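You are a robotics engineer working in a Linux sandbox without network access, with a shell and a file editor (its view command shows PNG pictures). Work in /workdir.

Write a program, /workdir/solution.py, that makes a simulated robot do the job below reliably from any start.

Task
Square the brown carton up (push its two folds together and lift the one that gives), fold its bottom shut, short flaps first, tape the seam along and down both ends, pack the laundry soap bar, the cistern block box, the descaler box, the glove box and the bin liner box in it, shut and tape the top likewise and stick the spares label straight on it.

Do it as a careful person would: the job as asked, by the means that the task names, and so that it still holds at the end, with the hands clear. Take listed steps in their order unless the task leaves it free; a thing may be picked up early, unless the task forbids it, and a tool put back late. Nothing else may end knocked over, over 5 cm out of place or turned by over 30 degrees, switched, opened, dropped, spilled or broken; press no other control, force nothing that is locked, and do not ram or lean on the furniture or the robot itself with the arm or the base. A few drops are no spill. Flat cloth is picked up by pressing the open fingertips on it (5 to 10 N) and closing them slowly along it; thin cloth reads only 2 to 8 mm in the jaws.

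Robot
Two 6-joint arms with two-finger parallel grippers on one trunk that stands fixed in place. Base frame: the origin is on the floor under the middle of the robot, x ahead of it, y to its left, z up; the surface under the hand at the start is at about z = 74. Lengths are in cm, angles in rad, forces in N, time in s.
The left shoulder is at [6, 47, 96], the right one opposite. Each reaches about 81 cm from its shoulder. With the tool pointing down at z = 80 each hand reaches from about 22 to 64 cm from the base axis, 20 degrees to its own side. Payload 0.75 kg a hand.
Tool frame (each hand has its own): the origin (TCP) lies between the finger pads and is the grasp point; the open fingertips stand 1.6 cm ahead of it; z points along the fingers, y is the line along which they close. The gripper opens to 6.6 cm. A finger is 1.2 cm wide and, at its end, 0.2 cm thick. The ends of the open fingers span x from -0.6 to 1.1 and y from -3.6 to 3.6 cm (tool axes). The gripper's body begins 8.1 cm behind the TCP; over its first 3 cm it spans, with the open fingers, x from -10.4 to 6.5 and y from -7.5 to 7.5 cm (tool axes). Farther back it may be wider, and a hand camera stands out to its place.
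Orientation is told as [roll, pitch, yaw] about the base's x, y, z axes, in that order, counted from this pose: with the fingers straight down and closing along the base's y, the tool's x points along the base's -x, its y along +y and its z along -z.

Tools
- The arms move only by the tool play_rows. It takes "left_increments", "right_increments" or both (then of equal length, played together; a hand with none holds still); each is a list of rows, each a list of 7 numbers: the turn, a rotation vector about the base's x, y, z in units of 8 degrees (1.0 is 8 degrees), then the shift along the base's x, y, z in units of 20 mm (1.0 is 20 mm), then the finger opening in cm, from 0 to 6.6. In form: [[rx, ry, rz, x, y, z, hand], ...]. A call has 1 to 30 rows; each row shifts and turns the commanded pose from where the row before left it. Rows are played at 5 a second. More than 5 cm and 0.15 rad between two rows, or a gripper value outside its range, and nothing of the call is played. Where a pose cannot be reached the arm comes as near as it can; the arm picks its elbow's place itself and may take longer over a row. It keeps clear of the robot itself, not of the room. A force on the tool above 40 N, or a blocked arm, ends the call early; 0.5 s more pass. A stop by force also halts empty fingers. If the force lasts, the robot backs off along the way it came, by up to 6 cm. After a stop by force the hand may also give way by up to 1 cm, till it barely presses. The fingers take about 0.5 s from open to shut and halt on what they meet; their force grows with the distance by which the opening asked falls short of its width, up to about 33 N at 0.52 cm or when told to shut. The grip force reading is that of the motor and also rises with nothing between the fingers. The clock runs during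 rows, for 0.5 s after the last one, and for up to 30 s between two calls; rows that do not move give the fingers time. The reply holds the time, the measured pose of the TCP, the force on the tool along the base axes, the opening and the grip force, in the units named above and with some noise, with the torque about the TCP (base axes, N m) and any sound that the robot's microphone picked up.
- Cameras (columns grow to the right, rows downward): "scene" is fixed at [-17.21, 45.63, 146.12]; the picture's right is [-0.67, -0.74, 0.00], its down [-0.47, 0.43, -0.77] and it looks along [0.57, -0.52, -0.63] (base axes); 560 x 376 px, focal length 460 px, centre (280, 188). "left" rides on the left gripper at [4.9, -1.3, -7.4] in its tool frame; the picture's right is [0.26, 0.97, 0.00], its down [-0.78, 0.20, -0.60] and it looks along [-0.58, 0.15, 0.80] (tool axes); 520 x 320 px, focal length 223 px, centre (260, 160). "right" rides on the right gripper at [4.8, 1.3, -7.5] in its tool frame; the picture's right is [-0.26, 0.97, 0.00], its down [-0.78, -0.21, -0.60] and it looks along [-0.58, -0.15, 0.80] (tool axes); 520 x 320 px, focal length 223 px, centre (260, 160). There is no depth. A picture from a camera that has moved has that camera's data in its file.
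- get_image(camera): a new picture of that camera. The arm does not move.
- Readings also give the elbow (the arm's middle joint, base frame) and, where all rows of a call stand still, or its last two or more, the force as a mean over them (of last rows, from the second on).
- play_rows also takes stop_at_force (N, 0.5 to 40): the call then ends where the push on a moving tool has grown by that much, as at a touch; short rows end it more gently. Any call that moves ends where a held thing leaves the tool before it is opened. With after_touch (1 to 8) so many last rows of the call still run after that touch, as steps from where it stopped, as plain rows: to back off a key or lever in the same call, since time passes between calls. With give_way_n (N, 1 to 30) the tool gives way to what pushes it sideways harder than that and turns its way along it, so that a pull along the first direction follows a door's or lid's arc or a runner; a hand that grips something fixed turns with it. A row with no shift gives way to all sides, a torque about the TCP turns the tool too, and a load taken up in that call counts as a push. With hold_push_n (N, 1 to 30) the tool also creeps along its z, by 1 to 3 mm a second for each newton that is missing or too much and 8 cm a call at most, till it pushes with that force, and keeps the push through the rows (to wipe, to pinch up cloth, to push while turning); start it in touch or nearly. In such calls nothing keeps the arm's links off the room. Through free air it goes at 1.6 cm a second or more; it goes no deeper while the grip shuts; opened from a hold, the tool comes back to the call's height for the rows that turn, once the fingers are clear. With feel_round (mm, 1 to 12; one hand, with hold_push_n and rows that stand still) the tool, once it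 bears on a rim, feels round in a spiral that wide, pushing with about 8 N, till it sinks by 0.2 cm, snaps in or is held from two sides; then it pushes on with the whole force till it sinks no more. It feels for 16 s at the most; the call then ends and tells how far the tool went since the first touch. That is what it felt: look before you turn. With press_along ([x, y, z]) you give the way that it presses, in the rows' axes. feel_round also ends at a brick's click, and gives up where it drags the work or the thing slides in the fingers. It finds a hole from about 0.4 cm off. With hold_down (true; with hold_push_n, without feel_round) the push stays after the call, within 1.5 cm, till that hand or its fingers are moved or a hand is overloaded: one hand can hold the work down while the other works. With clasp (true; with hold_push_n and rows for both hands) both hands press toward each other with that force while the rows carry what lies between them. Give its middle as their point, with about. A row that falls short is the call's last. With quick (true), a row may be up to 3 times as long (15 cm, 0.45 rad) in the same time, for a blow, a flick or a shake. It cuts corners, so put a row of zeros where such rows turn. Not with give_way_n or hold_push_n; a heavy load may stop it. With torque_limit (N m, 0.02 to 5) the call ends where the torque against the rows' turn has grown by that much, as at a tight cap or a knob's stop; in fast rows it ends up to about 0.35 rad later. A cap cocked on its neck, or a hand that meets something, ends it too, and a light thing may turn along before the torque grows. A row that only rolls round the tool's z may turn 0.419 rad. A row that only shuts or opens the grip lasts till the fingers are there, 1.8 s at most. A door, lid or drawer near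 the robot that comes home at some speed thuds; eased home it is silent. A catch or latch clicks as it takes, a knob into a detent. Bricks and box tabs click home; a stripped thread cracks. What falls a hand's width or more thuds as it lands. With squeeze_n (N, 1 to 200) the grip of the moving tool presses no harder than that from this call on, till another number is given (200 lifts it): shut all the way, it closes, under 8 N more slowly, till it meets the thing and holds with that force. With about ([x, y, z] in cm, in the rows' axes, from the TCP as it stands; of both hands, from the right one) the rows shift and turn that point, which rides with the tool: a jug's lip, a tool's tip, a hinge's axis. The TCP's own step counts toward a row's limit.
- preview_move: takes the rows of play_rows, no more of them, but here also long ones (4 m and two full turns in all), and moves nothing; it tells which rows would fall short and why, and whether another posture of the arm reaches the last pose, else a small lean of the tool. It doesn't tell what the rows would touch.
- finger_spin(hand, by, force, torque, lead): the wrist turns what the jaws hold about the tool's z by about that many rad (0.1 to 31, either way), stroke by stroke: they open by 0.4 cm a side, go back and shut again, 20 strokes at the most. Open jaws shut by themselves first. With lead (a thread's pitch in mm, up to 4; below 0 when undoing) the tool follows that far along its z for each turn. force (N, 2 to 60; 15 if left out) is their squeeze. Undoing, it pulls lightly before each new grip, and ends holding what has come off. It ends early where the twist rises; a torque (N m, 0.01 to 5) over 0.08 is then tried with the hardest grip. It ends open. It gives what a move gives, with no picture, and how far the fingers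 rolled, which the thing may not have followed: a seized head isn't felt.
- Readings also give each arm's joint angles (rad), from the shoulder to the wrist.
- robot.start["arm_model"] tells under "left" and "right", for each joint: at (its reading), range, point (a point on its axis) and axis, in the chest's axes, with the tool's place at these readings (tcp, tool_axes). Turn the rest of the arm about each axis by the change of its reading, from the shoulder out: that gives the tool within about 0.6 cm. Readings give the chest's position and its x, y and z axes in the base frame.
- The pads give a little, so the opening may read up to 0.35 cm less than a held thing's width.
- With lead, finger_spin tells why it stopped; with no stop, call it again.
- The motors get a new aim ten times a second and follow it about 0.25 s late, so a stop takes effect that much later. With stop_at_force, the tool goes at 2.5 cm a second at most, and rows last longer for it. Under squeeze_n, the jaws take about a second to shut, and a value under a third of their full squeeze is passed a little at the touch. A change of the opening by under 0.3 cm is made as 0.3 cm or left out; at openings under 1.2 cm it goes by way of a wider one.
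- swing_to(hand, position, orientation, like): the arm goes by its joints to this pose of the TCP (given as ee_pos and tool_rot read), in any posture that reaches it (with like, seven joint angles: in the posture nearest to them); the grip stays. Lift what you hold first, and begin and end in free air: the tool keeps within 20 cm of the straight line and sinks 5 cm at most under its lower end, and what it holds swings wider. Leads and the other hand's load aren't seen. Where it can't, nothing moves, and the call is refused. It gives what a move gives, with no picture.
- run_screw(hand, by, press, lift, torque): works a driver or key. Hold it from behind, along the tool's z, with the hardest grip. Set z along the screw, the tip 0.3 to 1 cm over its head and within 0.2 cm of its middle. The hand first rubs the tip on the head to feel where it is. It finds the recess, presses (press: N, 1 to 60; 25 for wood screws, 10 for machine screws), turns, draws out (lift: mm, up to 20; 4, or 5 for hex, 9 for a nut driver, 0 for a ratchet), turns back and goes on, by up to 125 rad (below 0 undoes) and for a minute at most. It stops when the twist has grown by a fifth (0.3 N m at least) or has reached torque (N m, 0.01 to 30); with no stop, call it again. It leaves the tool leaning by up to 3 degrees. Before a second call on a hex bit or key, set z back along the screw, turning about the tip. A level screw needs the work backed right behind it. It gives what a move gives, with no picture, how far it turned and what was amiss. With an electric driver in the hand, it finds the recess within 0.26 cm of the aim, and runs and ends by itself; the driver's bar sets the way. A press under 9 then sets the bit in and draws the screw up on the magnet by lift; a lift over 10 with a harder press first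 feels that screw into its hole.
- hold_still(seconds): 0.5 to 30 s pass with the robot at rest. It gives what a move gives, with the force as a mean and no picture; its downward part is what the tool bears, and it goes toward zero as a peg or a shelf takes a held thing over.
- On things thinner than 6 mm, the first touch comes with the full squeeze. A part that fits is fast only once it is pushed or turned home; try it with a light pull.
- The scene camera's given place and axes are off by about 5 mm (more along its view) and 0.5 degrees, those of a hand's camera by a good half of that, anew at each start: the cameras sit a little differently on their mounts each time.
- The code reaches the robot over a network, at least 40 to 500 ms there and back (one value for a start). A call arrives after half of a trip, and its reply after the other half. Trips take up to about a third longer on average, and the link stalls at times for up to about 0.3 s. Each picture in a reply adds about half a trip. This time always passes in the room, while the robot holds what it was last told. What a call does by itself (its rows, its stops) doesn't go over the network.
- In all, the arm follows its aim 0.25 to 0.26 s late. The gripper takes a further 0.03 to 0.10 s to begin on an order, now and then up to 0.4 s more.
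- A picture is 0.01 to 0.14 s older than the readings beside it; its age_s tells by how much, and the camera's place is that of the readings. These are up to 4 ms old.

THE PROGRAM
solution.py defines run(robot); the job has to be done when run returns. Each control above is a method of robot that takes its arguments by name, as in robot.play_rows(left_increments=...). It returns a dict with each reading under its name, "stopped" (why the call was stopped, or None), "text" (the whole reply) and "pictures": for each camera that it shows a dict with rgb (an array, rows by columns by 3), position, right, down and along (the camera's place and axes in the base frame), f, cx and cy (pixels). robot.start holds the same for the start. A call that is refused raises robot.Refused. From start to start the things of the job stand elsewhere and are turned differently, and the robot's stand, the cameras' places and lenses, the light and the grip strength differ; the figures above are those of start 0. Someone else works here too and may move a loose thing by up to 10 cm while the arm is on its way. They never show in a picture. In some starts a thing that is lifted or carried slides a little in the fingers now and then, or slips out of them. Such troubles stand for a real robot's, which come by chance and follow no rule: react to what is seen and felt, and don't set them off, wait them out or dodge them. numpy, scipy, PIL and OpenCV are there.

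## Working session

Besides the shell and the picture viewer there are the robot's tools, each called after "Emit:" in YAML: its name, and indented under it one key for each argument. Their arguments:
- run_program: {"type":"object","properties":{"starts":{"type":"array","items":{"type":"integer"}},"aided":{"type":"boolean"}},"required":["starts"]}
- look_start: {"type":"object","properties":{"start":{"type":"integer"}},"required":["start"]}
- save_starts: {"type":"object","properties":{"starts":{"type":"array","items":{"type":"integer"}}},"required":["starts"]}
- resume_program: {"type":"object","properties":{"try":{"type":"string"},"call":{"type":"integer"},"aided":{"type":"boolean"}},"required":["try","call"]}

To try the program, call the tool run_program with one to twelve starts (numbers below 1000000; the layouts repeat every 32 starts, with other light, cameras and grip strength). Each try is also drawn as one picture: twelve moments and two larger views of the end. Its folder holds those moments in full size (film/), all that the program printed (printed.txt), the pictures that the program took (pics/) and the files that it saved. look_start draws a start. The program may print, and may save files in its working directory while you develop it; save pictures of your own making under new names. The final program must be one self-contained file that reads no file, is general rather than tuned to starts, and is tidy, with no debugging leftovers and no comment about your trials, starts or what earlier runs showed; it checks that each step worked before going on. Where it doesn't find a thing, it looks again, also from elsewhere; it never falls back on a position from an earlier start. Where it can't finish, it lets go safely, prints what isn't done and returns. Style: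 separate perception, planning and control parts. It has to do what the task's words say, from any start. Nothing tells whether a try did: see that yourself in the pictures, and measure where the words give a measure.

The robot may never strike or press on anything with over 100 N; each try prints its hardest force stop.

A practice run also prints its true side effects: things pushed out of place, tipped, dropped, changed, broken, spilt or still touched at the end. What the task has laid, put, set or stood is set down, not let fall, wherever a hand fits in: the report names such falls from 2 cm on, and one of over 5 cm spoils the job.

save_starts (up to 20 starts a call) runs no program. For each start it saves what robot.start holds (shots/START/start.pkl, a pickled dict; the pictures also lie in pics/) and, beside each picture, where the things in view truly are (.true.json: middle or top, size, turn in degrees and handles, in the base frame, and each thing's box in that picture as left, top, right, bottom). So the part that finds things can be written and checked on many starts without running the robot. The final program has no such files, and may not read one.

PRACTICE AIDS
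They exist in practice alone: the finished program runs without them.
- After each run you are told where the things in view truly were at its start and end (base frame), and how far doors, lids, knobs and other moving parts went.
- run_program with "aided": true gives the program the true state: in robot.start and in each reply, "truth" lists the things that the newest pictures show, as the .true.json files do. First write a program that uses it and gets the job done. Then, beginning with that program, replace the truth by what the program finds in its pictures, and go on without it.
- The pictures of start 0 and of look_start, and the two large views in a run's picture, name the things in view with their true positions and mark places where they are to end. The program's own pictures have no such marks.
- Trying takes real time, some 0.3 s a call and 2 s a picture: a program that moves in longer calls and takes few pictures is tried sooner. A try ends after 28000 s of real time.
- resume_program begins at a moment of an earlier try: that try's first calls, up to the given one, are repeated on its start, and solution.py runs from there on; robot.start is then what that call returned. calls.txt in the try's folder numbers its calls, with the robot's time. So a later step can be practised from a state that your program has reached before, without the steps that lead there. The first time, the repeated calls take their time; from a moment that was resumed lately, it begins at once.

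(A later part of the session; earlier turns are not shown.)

```bash
cd /workdir && cat src/e_control.py src/d_site.py
```

```text
# ======================================================================
# Control
# ======================================================================

class Arm:
    """One arm: where it is meant to be, where it is read to be, and what it was told.

    The joints trail their aim by their friction and sag under their weight, so the
    aim is put ahead of the wanted pose by as much.
    """

    def __init__(self, hand, reading, calibration):
        self.hand, self.calibration = hand, calibration
        self.bear()
        self.slack, self.push = np.zeros(6), np.zeros(3)
        self.read(reading)
        self.grip = self.opening if reading[hand + "_grip_force"] < 3 else 0.0
        self.restart()
        self.aim = self.aim_for(self.q)

    def bear(self, load=None, weight=0.0, contact=np.zeros(3)):
        """Note what the hand holds: its points and the one that it pushes with, in the tool's frame, and its weight."""
        self.load, self.weight, self.contact = load, weight, contact

    def read(self, reading):
        self.opening = reading[self.hand + "_opening"]
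        R = Rotation.from_euler("xyz", reading[self.hand + "_tool_rot"]).as_matrix() @ DOWN
        self.read_pose = Frame(reading[self.hand + "_ee_pos"], R)
        self.q_read = np.delete(reading[self.hand + "_joint angles"], 2)
        self.at = self.calibration.on_arm(self.hand, self.q_read, self.read_pose)

    @property
    def want(self):
        return Pose(*forward(self.hand, self.q)[:2], self.grip, self.push)

    @property
    def give(self):
        """How far something holds the tool off its wanted place."""
        return self.at.p - self.want.p

    @property
    def lowest_tip(self):
        return min(self.at.out([(0, side * self.opening / 2, TIP) for side in (1, -1)]), key=lambda p: p[2])

    def stands_on(self, height):
        """A fingertip that rests on a known height tells the arm's own height best."""
        error = np.clip(height - self.lowest_tip[2], -0.5, 0.5) * Z
        self.calibration.foot[self.hand] += error
        self.at.p += error

    def aim_for(self, q):
        p, R, points, axes = forward(self.hand, q)
        sag = GRAVITY_SAG * np.cross(axes, p - points)[:, 2]
        torque = np.cross(axes, p + R @ self.contact - points) @ self.push
        if self.weight:
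            torque += np.cross(axes, p + R @ self.load.mean(0) - points)[:, 2] * self.weight
        ahead = FRICTION_LAG * self.slack + sag + torque / STIFFNESS
        p, R = forward(self.hand, q + ahead - self.calibration.offset[self.hand])[:2]
        return Frame(p - self.calibration.foot[self.hand], R)

    def row_to(self, q, grip, push=np.zeros(3)):
        self.push = push
        self.slack = np.clip(self.slack + (q - self.q) / np.radians(0.1), -1, 1)
        aim = self.aim_for(q)
        turn, shift = to_rotvec(aim.R @ self.aim.R.T), aim.p - self.aim.p
        part = 1 / max(1, np.linalg.norm(turn) / 0.148, np.linalg.norm(shift) / 4.9)
        self.aim = Frame(self.aim.p + part * shift, from_rotvec(part * turn) @ self.aim.R)
        self.q, self.grip = q, float(np.clip(grip, 0, OPEN))
        return [*(np.degrees(part * turn) / 8).tolist(), *(part * shift / 2).tolist(), self.grip]

    def learn_offset(self):
        """In free air, what is left of the error is an error in the recorded aim."""
        twist = to_rotvec(self.at.R @ self.want.R.T)
        gain = 1.0 if np.linalg.norm(self.give) > 0.4 else 0.6
        self.aim = Frame(self.aim.p + gain * self.give, from_rotvec(gain * twist) @ self.aim.R)

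    def restart(self):
        """Take the place where the arm has stopped as the wanted one."""
        q = self.q_read + self.calibration.offset[self.hand]
        self.q, self.aim = (track(self.hand, [self.at], q) or [q])[0], self.read_pose


class Body:
    """Both arms, moved along paths of poses."""

    def __init__(self, robot, world):
        self.robot, self.world, self.calibration = robot, world, Calibration()
        self.arm = {hand: Arm(hand, robot.start, self.calibration) for hand in HANDS}
        self.reply, self.heard = robot.start, ""

    def adopt(self, calibration):
        self.calibration = calibration
        for arm in self.arm.values():
            arm.calibration, aim = calibration, arm.aim
            arm.read(self.reply)
            arm.restart()
            arm.aim = aim

    def picture(self, camera):
        picture = self.robot.get_image(camera=camera)["pictures"][camera]
        return self.calibration.correct(View(camera, picture, self.arm[camera].q_read if camera in HANDS else None))

    def take(self, reply):
        self.reply = reply
        self.heard += str(reply.get("heard") or "")
        for arm in self.arm.values():
            arm.read(reply)

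    def play(self, runs, free=False, **options):
        """Play runs of (joint angles, grip) by hand; True if all of it was played."""
        length = max(len(run) for run in runs.values())
        calls = int(np.ceil(length / 30))
        for part in np.array_split(np.arange(length), calls):
            rows = {hand + "_increments": [self.arm[hand].row_to(*run[min(k, len(run) - 1)]) for k in part]
                    for hand, run in runs.items()}
            self.take(self.robot.play_rows(**rows, **options))
            if self.reply["stopped"] or "out of reach" in self.reply["text"]:
                for hand in HANDS if self.reply["stopped"] else runs:
                    self.arm[hand].restart()
                return False
        if free:
            for hand in runs:
                self.arm[hand].learn_offset()
        return True

    def follow(self, paths, **options):
        """Follow a path of poses with each named hand, at the same time."""
        runs, lead_in = {}, {hand: line(self.arm[hand].want, path[0]) for hand, path in paths.items()}
        longest = max(map(len, lead_in.values()))
        for hand, path in paths.items():
            path = lead_in[hand] + lead_in[hand][-1:] * (longest - len(lead_in[hand])) + path[1:]
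            joints = track(hand, path, self.arm[hand].q)
            if joints is None:
                raise Failure(f"the {hand} arm cannot follow its path")
            runs[hand] = [(q, pose.grip, pose.push) for q, pose in zip(joints, path)]
        played = self.play(runs, **options)
        if not played and "stop_at_force" not in options:
            raise Setback(f"a move ended early ({self.reply['stopped'] or 'out of reach'})")
        return played

    def move(self, hand, pose, step=1.5, **options):
        return self.follow({hand: line(self.arm[hand].want, pose, step)}, **options)

    def nudge(self, hand, by, step=1.5, **options):
        return self.move(hand, shifted(self.arm[hand].want, by), step, **options)

    def grip(self, hand, opening, **options):
        self.play({hand: [(self.arm[hand].q, opening, self.arm[hand].push)] * (8 if options else 3)}, **options)
        return self.arm[hand].opening

    def wait(self, seconds):
        self.take(self.robot.hold_still(seconds=seconds))

    def room(self, hand, grip, ignore):
        other = self.arm[OTHER[hand]]
        balls = body_balls(other.hand, other.q, other.grip, other.load)
        return Room(hand, self.world.obstacles(ignore), balls, grip, self.arm[hand].load)

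    def swing(self, hand, q):
        arm = self.arm[hand]
        aim = arm.aim_for(q)
        try:
            self.take(self.robot.swing_to(hand=hand, position=aim.p.tolist(), like=np.insert(q, 2, 0).tolist(),
                                          orientation=Rotation.from_matrix(aim.R @ DOWN).as_euler("xyz").tolist()))
        except self.robot.Refused:
            return False
        arm.q, arm.aim = q, aim
        return True

    def drive(self, hand, stops, grip):
        """Go through joint-space stops. Rows cannot tell how a straight wrist is to bend, so a swing takes it past."""
        run = [q for a, b in zip([self.arm[hand].q, *stops], stops) for q in joint_steps(hand, a, b)]
        while run:
            bent = [abs(q[4]) > 0.22 for q in run] + [False, True]
            first = bent.index(False)
            past = bent.index(True, first)
            if past >= len(run):
                return self.play({hand: [(q, grip) for q in run]})
            if first and not self.play({hand: [(q, grip) for q in run[:first]]}):
                return False
            run = run[past:] if self.swing(hand, run[past]) else run[first:]
            if abs(run[0][4]) <= 0.22:
                return self.play({hand: [(q, grip) for q in run]})
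        return True

    def travel(self, hand, path, ignore=()):
        """Go through free air to the beginning of a path, in a posture fit for all of it."""
        arm, grip = self.arm[hand], path[0].grip
        room = self.room(hand, grip, ignore)
        for _ in range(3):
            goals = sorted(entries(hand, path), key=lambda q: np.abs(q - arm.q).sum() + 3 * (q[4] * arm.q[4] < 0))
            route = next(filter(None, (room.route(arm.q, goal) for goal in goals if room.clearance(goal) > 0)), None)
            if route is None:
                raise Failure(f"the {hand} arm finds no way to where it has to go")
            if self.drive(hand, route[1:], grip) and np.linalg.norm(arm.give) < 3:
                arm.learn_offset()
                if np.abs(arm.q_read - arm.q).max() < 0.5:
                    return
            if self.reply["stopped"]:
                break
            arm.restart()
        raise Setback(f"the {hand} arm is held up on its way")

    def rest(self, hand):
        self.travel(hand, [Pose(vec(30, 0, 104) + 46 * SIDE[hand], DOWN, OPEN)])

    def can_reach(self, hand, pose):
        return any(self.room(hand, pose.grip, ()).clearance(q) > 2 for q in postures(hand, pose))


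class Eyes:
    """Takes the cameras to where they see a thing, and keeps the world up to date."""

    FINDERS = {FLAT: find_flat, GUN: find_gun, LABEL: find_label, **{name: partial(find_item, name) for name in ITEMS}}

    def __init__(self, body, world):
        self.body, self.world, self.white = body, world, {}

    def view(self, camera):
        view = self.body.picture(camera)
        return view.balance(self.white[camera]) if self.white else view

    def tour(self, hand, poses, most=None):
        """Views from those of the poses that the hand can reach."""
        views = []
        for pose in poses:
            if len(views) != most and self.body.can_reach(hand, pose):
                self.body.travel(hand, [pose])
                views.append(self.view(hand))
        return views

    def look_around(self, shift):
        views = []
        for hand in HANDS:
            self.body.rest(OTHER[hand])
            views += self.tour(hand, [shifted(pose, shift) for pose in survey_poses(hand)])
        self.body.rest("right")
        return views + [self.view("scene")]

    def survey(self):
        """Calibrate the arms and cameras on pictures from all around, and find everything in them."""
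        views, missing = [], ["table"]
        for shift in (0 * X, 4 * X + 2 * Z, 5 * Z - 3 * X):
            views += self.look_around(shift)
            try:
                calibration, spots = calibrate(views)
            except Setback:
                continue
            self.body.adopt(calibration)
            views = [calibration.correct(view) for view in views]
            self.white = {name: table_colour([view for view in views if view.name == name]) for name in (*HANDS, "scene")}
            views = [view.balance(self.white[view.name]) for view in views]
            found = {LEAFLET: find_leaflet(spots), **{name: find(views) for name, find in self.FINDERS.items()}}
            missing = [name for name in found if found[name] is None]
            if not missing:
                self.world.things, self.world.outline = {FEEDER: found[LABEL], **found}, find_table(views)
                return
        raise Failure(f"the {missing[0]} is not to be seen")

    def glance(self, name, hand):
        """Where a thing is, if the hand's camera sees it from here about where it was."""
        return find_near(SHAPES[name], self.world.things[name], [self.view(hand)])

    def looks(self, hand, place):
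        """Ever wider looks for something that was last seen at a place."""
        yield self.tour(hand, overhead_poses(hand, place), 2) + [self.view("scene")]
        yield self.look_around(0 * X)

    def find(self, name, hand):
        for views in self.looks(hand, self.world.things[name].p):
            if found := self.FINDERS[name](views):
                self.world.things[name] = found
                return found
        raise Failure(f"the {name} is not to be seen")

    def watch(self, guess=None, hands=HANDS):
        """Find the erected carton near where it is expected."""
        guess = self.world.things[CARTON] = guess or self.world.things[CARTON]
        views = []
        for shift in (0 * X, 6 * X - 4 * Z):
            for hand in hands[::-1]:
                views += self.tour(hand, [shifted(pose, shift) for pose in watch_poses(hand, guess.rim.p)])
            views.append(self.view("scene"))
            if found := find_carton(guess, views):
                self.world.things[CARTON] = found
                return found
        raise Failure("the carton does not stand as it should")


# ======================================================================
# Planning: what goes where on the table
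# ======================================================================

FEASIBLE = 4.0


def prints(world, name, start, goal):
    """The points that a thing passes as it slides from one place to another."""
    ends = [(*start.p, start.yaw), (*goal.p, start.yaw + wrap(goal.yaw - start.yaw))]
    return [block.surface() for key in np.linspace(*ends, 12) for block in world.bulk(name, upright(*key))]


def squaring_paths(flat, bed, skew, *stages):
    keys = [key for stage in stages for key in squaring_keys(flat, bed, skew)[stage]]
    return [(hand, sweep(partial(fold_pose, hand), keys, 2, 0.15)) for hand in HANDS]


def standing_way(bed, goal):
    return max((standing_up(bed, goal, lean) for lean in (0, 15, 30)), key=lambda path: min(0.3, ease("right", path[::3])))


def plan_squaring(world, goal):
    """Where the opened carton is laid to be stood up from there, and how the left hand is skewed to open it."""
    flat = world.things[FLAT]

    def way(option):
        up = standing_way(option[0], goal)[::2]
        return Way(squaring_paths(flat, *option, *squaring_keys(flat, *option)) + [("right", up)],
                   carried(lying_tube(option[0]).bulk, up), [FLAT])
    return easiest(world, [(upright(x, flat.p[1] + aside, TABLE, yaw), skew) for yaw, aside, x, skew
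                           in product((-90, -80), (-2, -5, 1), (41, 38, 35), (0, 12, -12))], way)


def plan_sliding(world):
    """A place near the flat carton, square to the robot, where it can be opened."""
    flat = world.things[FLAT]

    def way(goal):
        shifted_only = Frame(goal.p, flat.R)
        return Way(squaring_paths(goal, goal, 0, "reach", "touch", "press", "open"),
                   prints(world, FLAT, flat, shifted_only) + prints(world, FLAT, shifted_only, goal), [FLAT])
    goals = [upright(x, y, TABLE, -90) for x in (35, 38, 41) for y in range(-22, -7, 2)]
    return easiest(world, sorted(goals, key=lambda goal: np.linalg.norm(goal.p - flat.p)), way)


def carton_place(world, x, yaw):
    """A place for the carton in the reach of both hands, to the right of the label feeder."""
    points = np.vstack([block.surface() for name in (FEEDER, LABEL) for block in world.bulk(name)])
    return upright(x, points[points[:, 0] < x + 14, 1].min(initial=5.0) - 11.5, TABLE, yaw)


def work_way(*places):
    """The room that the carton takes at its places, and the hands when they tip it over."""
    first = places[0]
    keys = sum(tipping_keys(upturned(first).rim, upright(41, first.p[1], TABLE, first.yaw)).values(), [])
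    return Way([(hand, sweep(partial(clasp_pose, hand), keys, 2, 0.15)) for hand in HANDS],
               [place.block(span((-14.5, -11, 0), (14.5, 11, 2))).surface(2) for place in places])


def gun_way(gun):
    turned = gun_turned(gun, gun_turn(gun))
    up = gun_raising(turned, GUN_IN_TOOL)[::3]
    return Way([("right", up)], [turned.out(GUN_BODY)] + [Frame(*pose[:2]).out(GUN_IN_TOOL.out(GUN_BODY)) for pose in up], [GUN])


def plan_grip(world, name, item, grips):
    return easiest(world, grips, lambda grip: Way([(ITEMS[name].hand, item_reach(item, *grip))], ignore=[name, FLAT]))


def packing_grips(name):
    return [(SLOTS[name].ahead, SLOTS[name].tilt, turn) for turn in (0, 180)]


ANY_GRIP = [(ahead, tilt, turn) for tilt in (0, 15, -15, 30) for ahead in (0, 2, -2) for turn in (0, 180)]


def plan_parking(world, name, grip, reserved):
    """The nearest free spot where a small box is off the reserved ways and can be gripped for packing."""
    item, hand = world.things[name], ITEMS[name].hand
    taken = np.vstack([way.points for way in reserved] + [block.surface(1) for block in world.obstacles([name])])
    taken = KDTree(taken[taken[:, 2] < TABLE + 6, :2])
    places = grid(upright(0, 0, item.p[2], 0), np.arange(24, 62, 2), np.arange(4, 76, 2) * SIDE[hand][1]).reshape(-1, 3)
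    places = places[np.argsort(np.linalg.norm(places - item.p, axis=1))]
    for room in (3.5, 1.5):
        for place, turn in product(places[taken.query(places[:, :2])[0] > room + 2], (0, 30, -30, 60, -60, 90)):
            spot = Block(place, rot(Z, heading(place - shoulder(hand)) + turn - grip[2]), item.size)
            if (taken.query(spot.surface()[:, :2])[0].min() > room and world.on_table(spot.surface(20), 0.5)
                    and plan_grip(world, name, spot, [grip])[2] < 0.05
                    and plan_grip(world, name, spot, packing_grips(name))[2] < 0.05):
                return spot
    raise Failure(f"there is no room for the {name}")
```

```bash
cd /workdir && cat src/a_geometry.py src/c_travel.py
```

```text
"""Erect a flat carton, tape its bottom, pack it, tape its top and label it.

Parts, in order: geometry, arm model, perception, planning, control, the job.
Lengths are in cm, angles in degrees unless they are joint angles.
"""
from collections import namedtuple
from contextlib import suppress
from copy import copy
from functools import partial
from itertools import product

import cv2
import numpy as np
from scipy import ndimage, optimize, sparse
from scipy.sparse import csgraph
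from scipy.spatial import KDTree
from scipy.spatial.distance import cdist
from scipy.spatial.transform import Rotation

# ======================================================================
# Geometry
# ======================================================================

X, Y, Z = np.eye(3)
DOWN = np.diag([-1.0, 1.0, -1.0])
HANDS = ("left", "right")
SIDE = {"left": Y, "right": -Y}
OTHER = {"left": "right", "right": "left"}
OPEN = 6.6
TIP = 1.6

Pose = namedtuple("Pose", "p R grip push", defaults=[np.zeros(3)])


class Failure(Exception):
    """A step of the job could not be done."""


class Setback(Failure):
    """A step did not work, but may if it is tried again."""


def vec(*values):
    return np.array(values, float)


def unit(v):
    return np.asarray(v, float) / np.linalg.norm(v)


def sind(a):
    return np.sin(np.radians(a))


def cosd(a):
    return np.cos(np.radians(a))


def heading(v):
    return np.degrees(np.arctan2(v[1], v[0]))


def wrap(angle, period=360.0):
    return (angle + period / 2) % period - period / 2


def from_rotvec(w):
    return cv2.Rodrigues(np.asarray(w, float))[0]


def to_rotvec(R):
    return Rotation.from_matrix(R).as_rotvec()


def rot(axis, angle):
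    return from_rotvec(unit(axis) * np.radians(angle))


def tool_axes(z, x):
    """Tool orientation with the fingers along z and the camera's side toward x."""
    z = unit(z)
    x = unit(x - z * (x @ z))
    return np.column_stack([x, np.cross(z, x), z])


def shifted(pose, by, grip=None):
    return Pose(pose.p + by, pose.R, pose.grip if grip is None else grip)


def line(a, b, step=1.5, turn=0.08):
    """Poses from a (left out) to b."""
    w = to_rotvec(b.R @ a.R.T)
    n = int(np.ceil(max(np.linalg.norm(b.p - a.p) / step, np.linalg.norm(w) / turn,
                        np.linalg.norm(b.push - a.push) / 4, 1e-6)))
    return [Pose(a.p + (b.p - a.p) * t, from_rotvec(w * t) @ a.R, b.grip, a.push + (b.push - a.push) * t)
            for t in np.arange(1, n + 1) / n]


def descent(pose, height):
    return [shifted(pose, height * Z)] + line(shifted(pose, height * Z), pose)


def advance(pose, distance=8):
    """Up to a pose along the fingers, so that the hand's camera sees where they go."""
    start = shifted(pose, -distance * pose.R[:, 2])
    return [start] + line(start, pose)


def sweep(pose_at, keys, step=1.0, turn=0.08):
    """Poses of pose_at(*key) as its arguments run evenly through the keys."""
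    path = [pose_at(*keys[0])]
    for a, b in zip(keys, keys[1:]):
        a, b = vec(*a), vec(*b)
        middle, end = pose_at(*(a + b) / 2), pose_at(*b)
        n = len(line(path[-1], middle, step, turn)) + len(line(middle, end, step, turn))
        path += [pose_at(*(a + (b - a) * t)) for t in np.arange(1, n + 1) / n]
    return path


def sweep_both(pose_at, keys, step=1.0, turn=0.08):
    """The same for both hands, in step; pose_at takes the hand first."""
    keys = np.array(keys, float)
    even = [keys[0]]
    for a, b in zip(keys, keys[1:]):
        n = max(len(sweep(partial(pose_at, hand), (a, b), step, turn)) for hand in HANDS)
        even += list(np.linspace(a, b, n)[1:])
    return {hand: [pose_at(hand, *key) for key in even] for hand in HANDS}


def gauss_newton(residuals, values, step=1e-3):
    """One step toward the least sum of squares."""
    now = residuals(values)
    slopes = np.column_stack([(residuals(values + d) - now) / step for d in np.eye(len(values)) * step])
    return values - np.linalg.lstsq(slopes, now, rcond=None)[0]


class Frame:
    """A place and three axes."""

    def __init__(self, p, R):
        self.p, self.R = np.asarray(p, float), np.asarray(R, float)

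    @property
    def yaw(self):
        return heading(self.R[:, 0])

    def out(self, points):
        return np.asarray(points, float) @ self.R.T + self.p

    def into(self, points):
        return (np.asarray(points, float) - self.p) @ self.R

    @property
    def inverse(self):
        return Frame(-self.p @ self.R, self.R.T)

    def moved(self, x, y, yaw):
        other = copy(self)
        other.p, other.R = self.p + (x, y, 0), rot(Z, yaw) @ self.R
        return other

    def frame(self, local):
        return Frame(self.out(local.p), self.R @ local.R)

    def block(self, local):
        return Block(self.out(local.p), self.R @ local.R, local.size)

    def pose(self, local):
        return Pose(self.out(local.p), self.R @ local.R, local.grip, self.R @ local.push)


def alike(a, b, distance, angle):
    """Whether two frames differ by less than a distance and an angle."""
    return np.linalg.norm(a.p - b.p) < distance and np.linalg.norm(to_rotvec(a.R @ b.R.T)) < np.radians(angle)


def regripped(path, held, seen):
    """A path made for a thing at `held` in the tool's frame, changed for that thing lying at `seen`."""
    change = held.frame(seen.inverse)
    return [pose._replace(p=pose.p + pose.R @ change.p, R=pose.R @ change.R) for pose in path]


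def upright(x, y, z, yaw):
    return Frame((x, y, z), rot(Z, yaw))


class Block(Frame):
    """A box, given by its middle, axes and size."""

    def __init__(self, p, R, size):
        super().__init__(p, R)
        self.size = np.asarray(size, float)

    def distance(self, points):
        d = np.abs(self.into(points)) - self.size / 2
        return np.linalg.norm(np.maximum(d, 0), axis=-1) + np.minimum(d.max(axis=-1), 0)

    def surface(self, spacing=2.5):
        ticks = [np.linspace(-1, 1, int(np.ceil(s / spacing)) + 1) for s in self.size]
        grid = np.stack(np.meshgrid(*ticks), -1).reshape(-1, 3)
        return self.out(grid[np.abs(grid).max(1) == 1] * self.size / 2)


def span(low, high):
    """The upright block between two corners."""
    low, high = vec(*low), vec(*high)
    return Block((low + high) / 2, np.eye(3), high - low)


# ======================================================================
# Arm model
# ======================================================================

UPPER_ARM, FOREARM, HAND_LENGTH, ELBOW_OFFSET = 30.58, 30.0, 20.0, 0.196
REACH = 59.4
JOINT_LOW = vec(-3.0, -1.75, 0.1, -2.92, -1.74, -2.92)
JOINT_HIGH = vec(3.0, 1.18, 3.0, 2.92, 2.11, 2.92)
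FRICTION_LAG = np.radians([0.17, 0.56, 0.45, 0.2, 0.22, 0.18])
GRAVITY_SAG = np.radians([0.0, 0.92, 0.8, 1.0, 1.05, 0.0]) / 50
STIFFNESS = 100 * vec(43, 265, 227, 78, 37, 10.4)
FLANGE = np.array([[0.0, 0, 1], [0, 1, 0], [-1, 0, 0]])

GRIPPER_BODY = np.vstack([span(low, high).surface() for low, high in (
    ((-2.5, -7.5, -9.9), (2.5, 7.5, -7.4)),
    ((4.5, -2.5, -8.8), (6.5, 2.5, -6.6)),
    ((-11.5, -2.3, -14.2), (-6.5, 2.3, -10.1)),
    ((-3.5, -3.5, -22.4), (3.5, 3.5, -9.9)))])
FINGER = np.array([(s * w, y, TIP - d) for s in (-1, 1) for d, w, t in (
    (0, 0.5, 0.2), (1.5, 1.0, 0.9), (3, 1.5, 1.6), (5, 2.1, 2.5), (7, 2.5, 2.5)) for y in (0, t)])


def gripper_points(grip):
    finger = FINGER + Y * grip / 2
    return np.vstack([finger, finger * (1, -1, 1), GRIPPER_BODY])


def shoulder(hand):
    return vec(6, 0, 96) + 47 * SIDE[hand]


def forward(hand, q):
    """TCP, tool axes, and each joint's point and axis."""
    sign = -SIDE[hand][1]
    waist = from_rotvec(Z * sign * q[0])
    fore = waist @ from_rotvec(Y * (q[1] + q[2] - np.pi / 2))
    rolled = fore @ from_rotvec(X * sign * q[3])
    R = rolled @ from_rotvec(Y * q[4]) @ from_rotvec(X * sign * q[5]) @ FLANGE
    base = shoulder(hand)
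    elbow = base + waist @ from_rotvec(Y * (q[1] + ELBOW_OFFSET)) @ Z * UPPER_ARM
    wrist = elbow + fore[:, 0] * FOREARM
    points = np.array([base, base, elbow, wrist, wrist, wrist])
    axes = np.array([sign * Z, waist[:, 1], waist[:, 1], sign * fore[:, 0], rolled[:, 1], sign * R[:, 2]])
    return wrist + HAND_LENGTH * R[:, 2], R, points, axes


def postures(hand, pose):
    """All joint angles that reach the pose."""
    sign = -SIDE[hand][1]
    w = pose.p - HAND_LENGTH * pose.R[:, 2] - shoulder(hand)
    dist = np.linalg.norm(w)
    if not 12 < dist < REACH:
        return []
    waist, rise = np.arctan2(w[1], w[0]), np.arcsin(w[2] / dist)
    at_shoulder = np.arccos((UPPER_ARM ** 2 + dist ** 2 - FOREARM ** 2) / (2 * UPPER_ARM * dist))
    pitch = np.arccos((FOREARM ** 2 + dist ** 2 - UPPER_ARM ** 2) / (2 * FOREARM * dist)) - rise
    lift = np.pi / 2 - rise - at_shoulder - ELBOW_OFFSET
    W = (from_rotvec(Z * waist) @ from_rotvec(Y * pitch)).T @ pose.R @ FLANGE.T
    found = [vec(sign * waist, lift, pitch + np.pi / 2 - lift,
                 sign * np.arctan2(f * W[1, 0], -f * W[2, 0]),
                 f * np.arccos(np.clip(W[0, 0], -1, 1)),
                 sign * np.arctan2(f * W[0, 1], f * W[0, 2])) for f in (1, -1)]
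    return [q for q in found if (q > JOINT_LOW).all() and (q < JOINT_HIGH).all()]


def track(hand, path, q):
    """Joint angles along a path that begins near q; None if the arm cannot follow it."""
    joints = []
    for pose in path:
        near = [n for n in postures(hand, pose) if np.abs(n - q).max() < 0.7]
        if not near:
            return None
        q = near[0]
        joints.append(q)
    return joints


def entries(hand, path):
    """The postures at the path's first pose from which all of it can be followed."""
    return [q for q in postures(hand, path[0]) if track(hand, path, q)]


def ease(hand, path):
    """How far (rad) the best way of following a path stays from the joints' ends and from a straight wrist."""
    runs = [np.array(run) for q in postures(hand, path[0]) if (run := track(hand, path, q))]
    return max((min((run - JOINT_LOW).min(), (JOINT_HIGH - run).min(), np.abs(run[:, 4]).min()) for run in runs),
               default=-1.0)


# ======================================================================
# Planning: free moves
# ======================================================================

def body_balls(hand, q, grip, load=None):
    """Centres and radii of balls that cover an arm, its gripper and its load."""
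    p, R, points, _ = forward(hand, q)
    local = gripper_points(grip) if load is None else np.vstack([gripper_points(grip), load])
    links = np.vstack([np.linspace(points[0], points[2], 7)[4:], np.linspace(points[2], points[3], 8)[1:]])
    return np.vstack([local @ R.T + p, links]), np.r_[np.zeros(len(local)), np.full(len(links), 4.5)]


class Room:
    """What one arm has to keep clear of."""

    def __init__(self, hand, blocks, other_arm, grip, load):
        self.hand, self.grip, self.load = hand, grip, load
        self.blocks = [Block(shoulder(hand) - 6 * Z, np.eye(3), (16, 16, 20)), *blocks]
        self.other_arm = other_arm

    def clearance(self, q):
        centres, radii = body_balls(self.hand, q, self.grip, self.load)
        gaps = [centres[:, 2] - TABLE] + [b.distance(centres) for b in self.blocks]
        if self.other_arm is not None:
            gaps.append((cdist(centres, self.other_arm[0]) - self.other_arm[1]).min(1) - 2.0)
        return (np.min(gaps, axis=0) - radii).min()

    def is_free(self, a, b, margin):
        """Whether the straight way in joint space keeps the margin, or what its ends have of it."""
        n = int(np.abs((b - a) * (60, 60, 45, 25, 25, 20)).sum() / 4) + 2
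        first, last = (min(margin, self.clearance(q) - 0.3) for q in (a, b))
        order = sorted(range(1, n), key=lambda k: (k % 4, abs(k - n / 2)))
        return all(self.clearance(a + (b - a) * k / n) >= min(margin, first + 0.2 * (k - 1), last + 0.2 * (n - 1 - k))
                   for k in order)

    def route(self, start, goal, margin=2.5):
        """Joint-space waypoints from start to goal, or None."""
        if self.is_free(start, goal, margin):
            return [start, goal]
        stops = []
        for q in (start, goal):
            p, R = forward(self.hand, q)[:2]
            inward = unit((shoulder(self.hand) - p) * (1, 1, 0))
            for by in (6 * Z, -7 * R[:, 2], 10 * Z + 6 * inward, 18 * Z + 12 * inward, 8 * Z + 15 * SIDE[self.hand]):
                stops += postures(self.hand, Pose(p + by, R, 0))
        rng = np.random.default_rng(0)
        for spread in np.linspace(0.15, 0.7, 60):
            q = start + (goal - start) * rng.uniform() + rng.normal(0, spread, 6) - vec(0, 0.3, 0, 0, 0, 0)
            stops.append(np.clip(q, JOINT_LOW + 0.25, JOINT_HIGH - 0.1))
        nodes = [start, goal] + [q for q in stops if abs(q[4]) > 0.3 and self.clearance(q) > margin + 0.5]
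        cost = cdist(*[np.array(nodes) * (2, 2, 1.5, 0.7, 1, 0.5)] * 2) + 0.3
        checked = {(0, 1)}
        cost[0, 1] = np.inf
        for _ in range(300):
            before = csgraph.dijkstra(cost, indices=0, return_predecessors=True)[1]
            if before[1] < 0:
                return None
            chain = [1]
            while chain[0] != 0:
                chain.insert(0, before[chain[0]])
            for a, b in zip(chain, chain[1:]):
                if (a, b) not in checked and not self.is_free(nodes[a], nodes[b], margin):
                    cost[a, b] = np.inf
                    break
                checked.add((a, b))
            else:
                return [nodes[k] for k in chain]
        return None


def joint_steps(hand, a, b):
    """An eased run of joint angles from a (left out) to b, each step fit for a row."""
    n = 2
    while True:
        run = [a + (b - a) * (1 - np.cos(np.pi * k / n)) / 2 for k in range(n + 1)]
        poses = [forward(hand, q)[:2] for q in run]
        if np.abs(np.diff(run, axis=0)).max() < 0.2 and all(
                np.linalg.norm(u[0] - v[0]) < 3.2 and np.trace(u[1] @ v[1].T) > 1 + 2 * np.cos(0.12)
                for u, v in zip(poses, poses[1:])):
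            return run[1:]
        n += 1 + n // 6


class Way:
    """Paths of the hands and the points that their load passes: how freely the arms follow them, and what is in the way."""

    def __init__(self, paths, load=(), ignore=()):
        self.freedom, self.ignore = min(ease(hand, path) for hand, path in paths), ignore
        hands = np.array([gripper_points(pose.grip) @ pose.R.T + pose.p for _, path in paths for pose in path])
        self.headroom = hands[:, 2 * len(FINGER):, 2].min() - TABLE + 0.3
        self.points = np.vstack([*hands, *load])

    def gap(self, blocks):
        return min(block.distance(self.points).min() for block in blocks)

    def blocked_by(self, world):
        return [name for name in ITEMS if name in world.things and name not in self.ignore and self.gap(world.bulk(name)) < 1]

    def cost(self, world):
        if self.freedom < 0.03:
            return np.inf
        room = min(self.headroom, self.gap(world.obstacles([*ITEMS, *self.ignore])))
        return 0.5 * len(self.blocked_by(world)) + 10 * max(0, 0.15 - self.freedom) + 4 * max(0, 1.3 - room) ** 2


def carried(block, path):
    """The points that a block passes when it rides with the tool from a path's first pose on."""
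    held = Frame(*path[0][:2]).into(block.surface())
    return [Frame(*pose[:2]).out(held) for pose in path]


def easiest(world, options, way_of):
    """The option whose way costs least, that way and its cost. Options come in the order of preference."""
    best = None
    for option in options:
        way = way_of(option)
        cost = way.cost(world)
        if best is None or cost < best[2] - 0.05:
            best = option, way, cost
        if cost < 0.05:
            break
    return best
```

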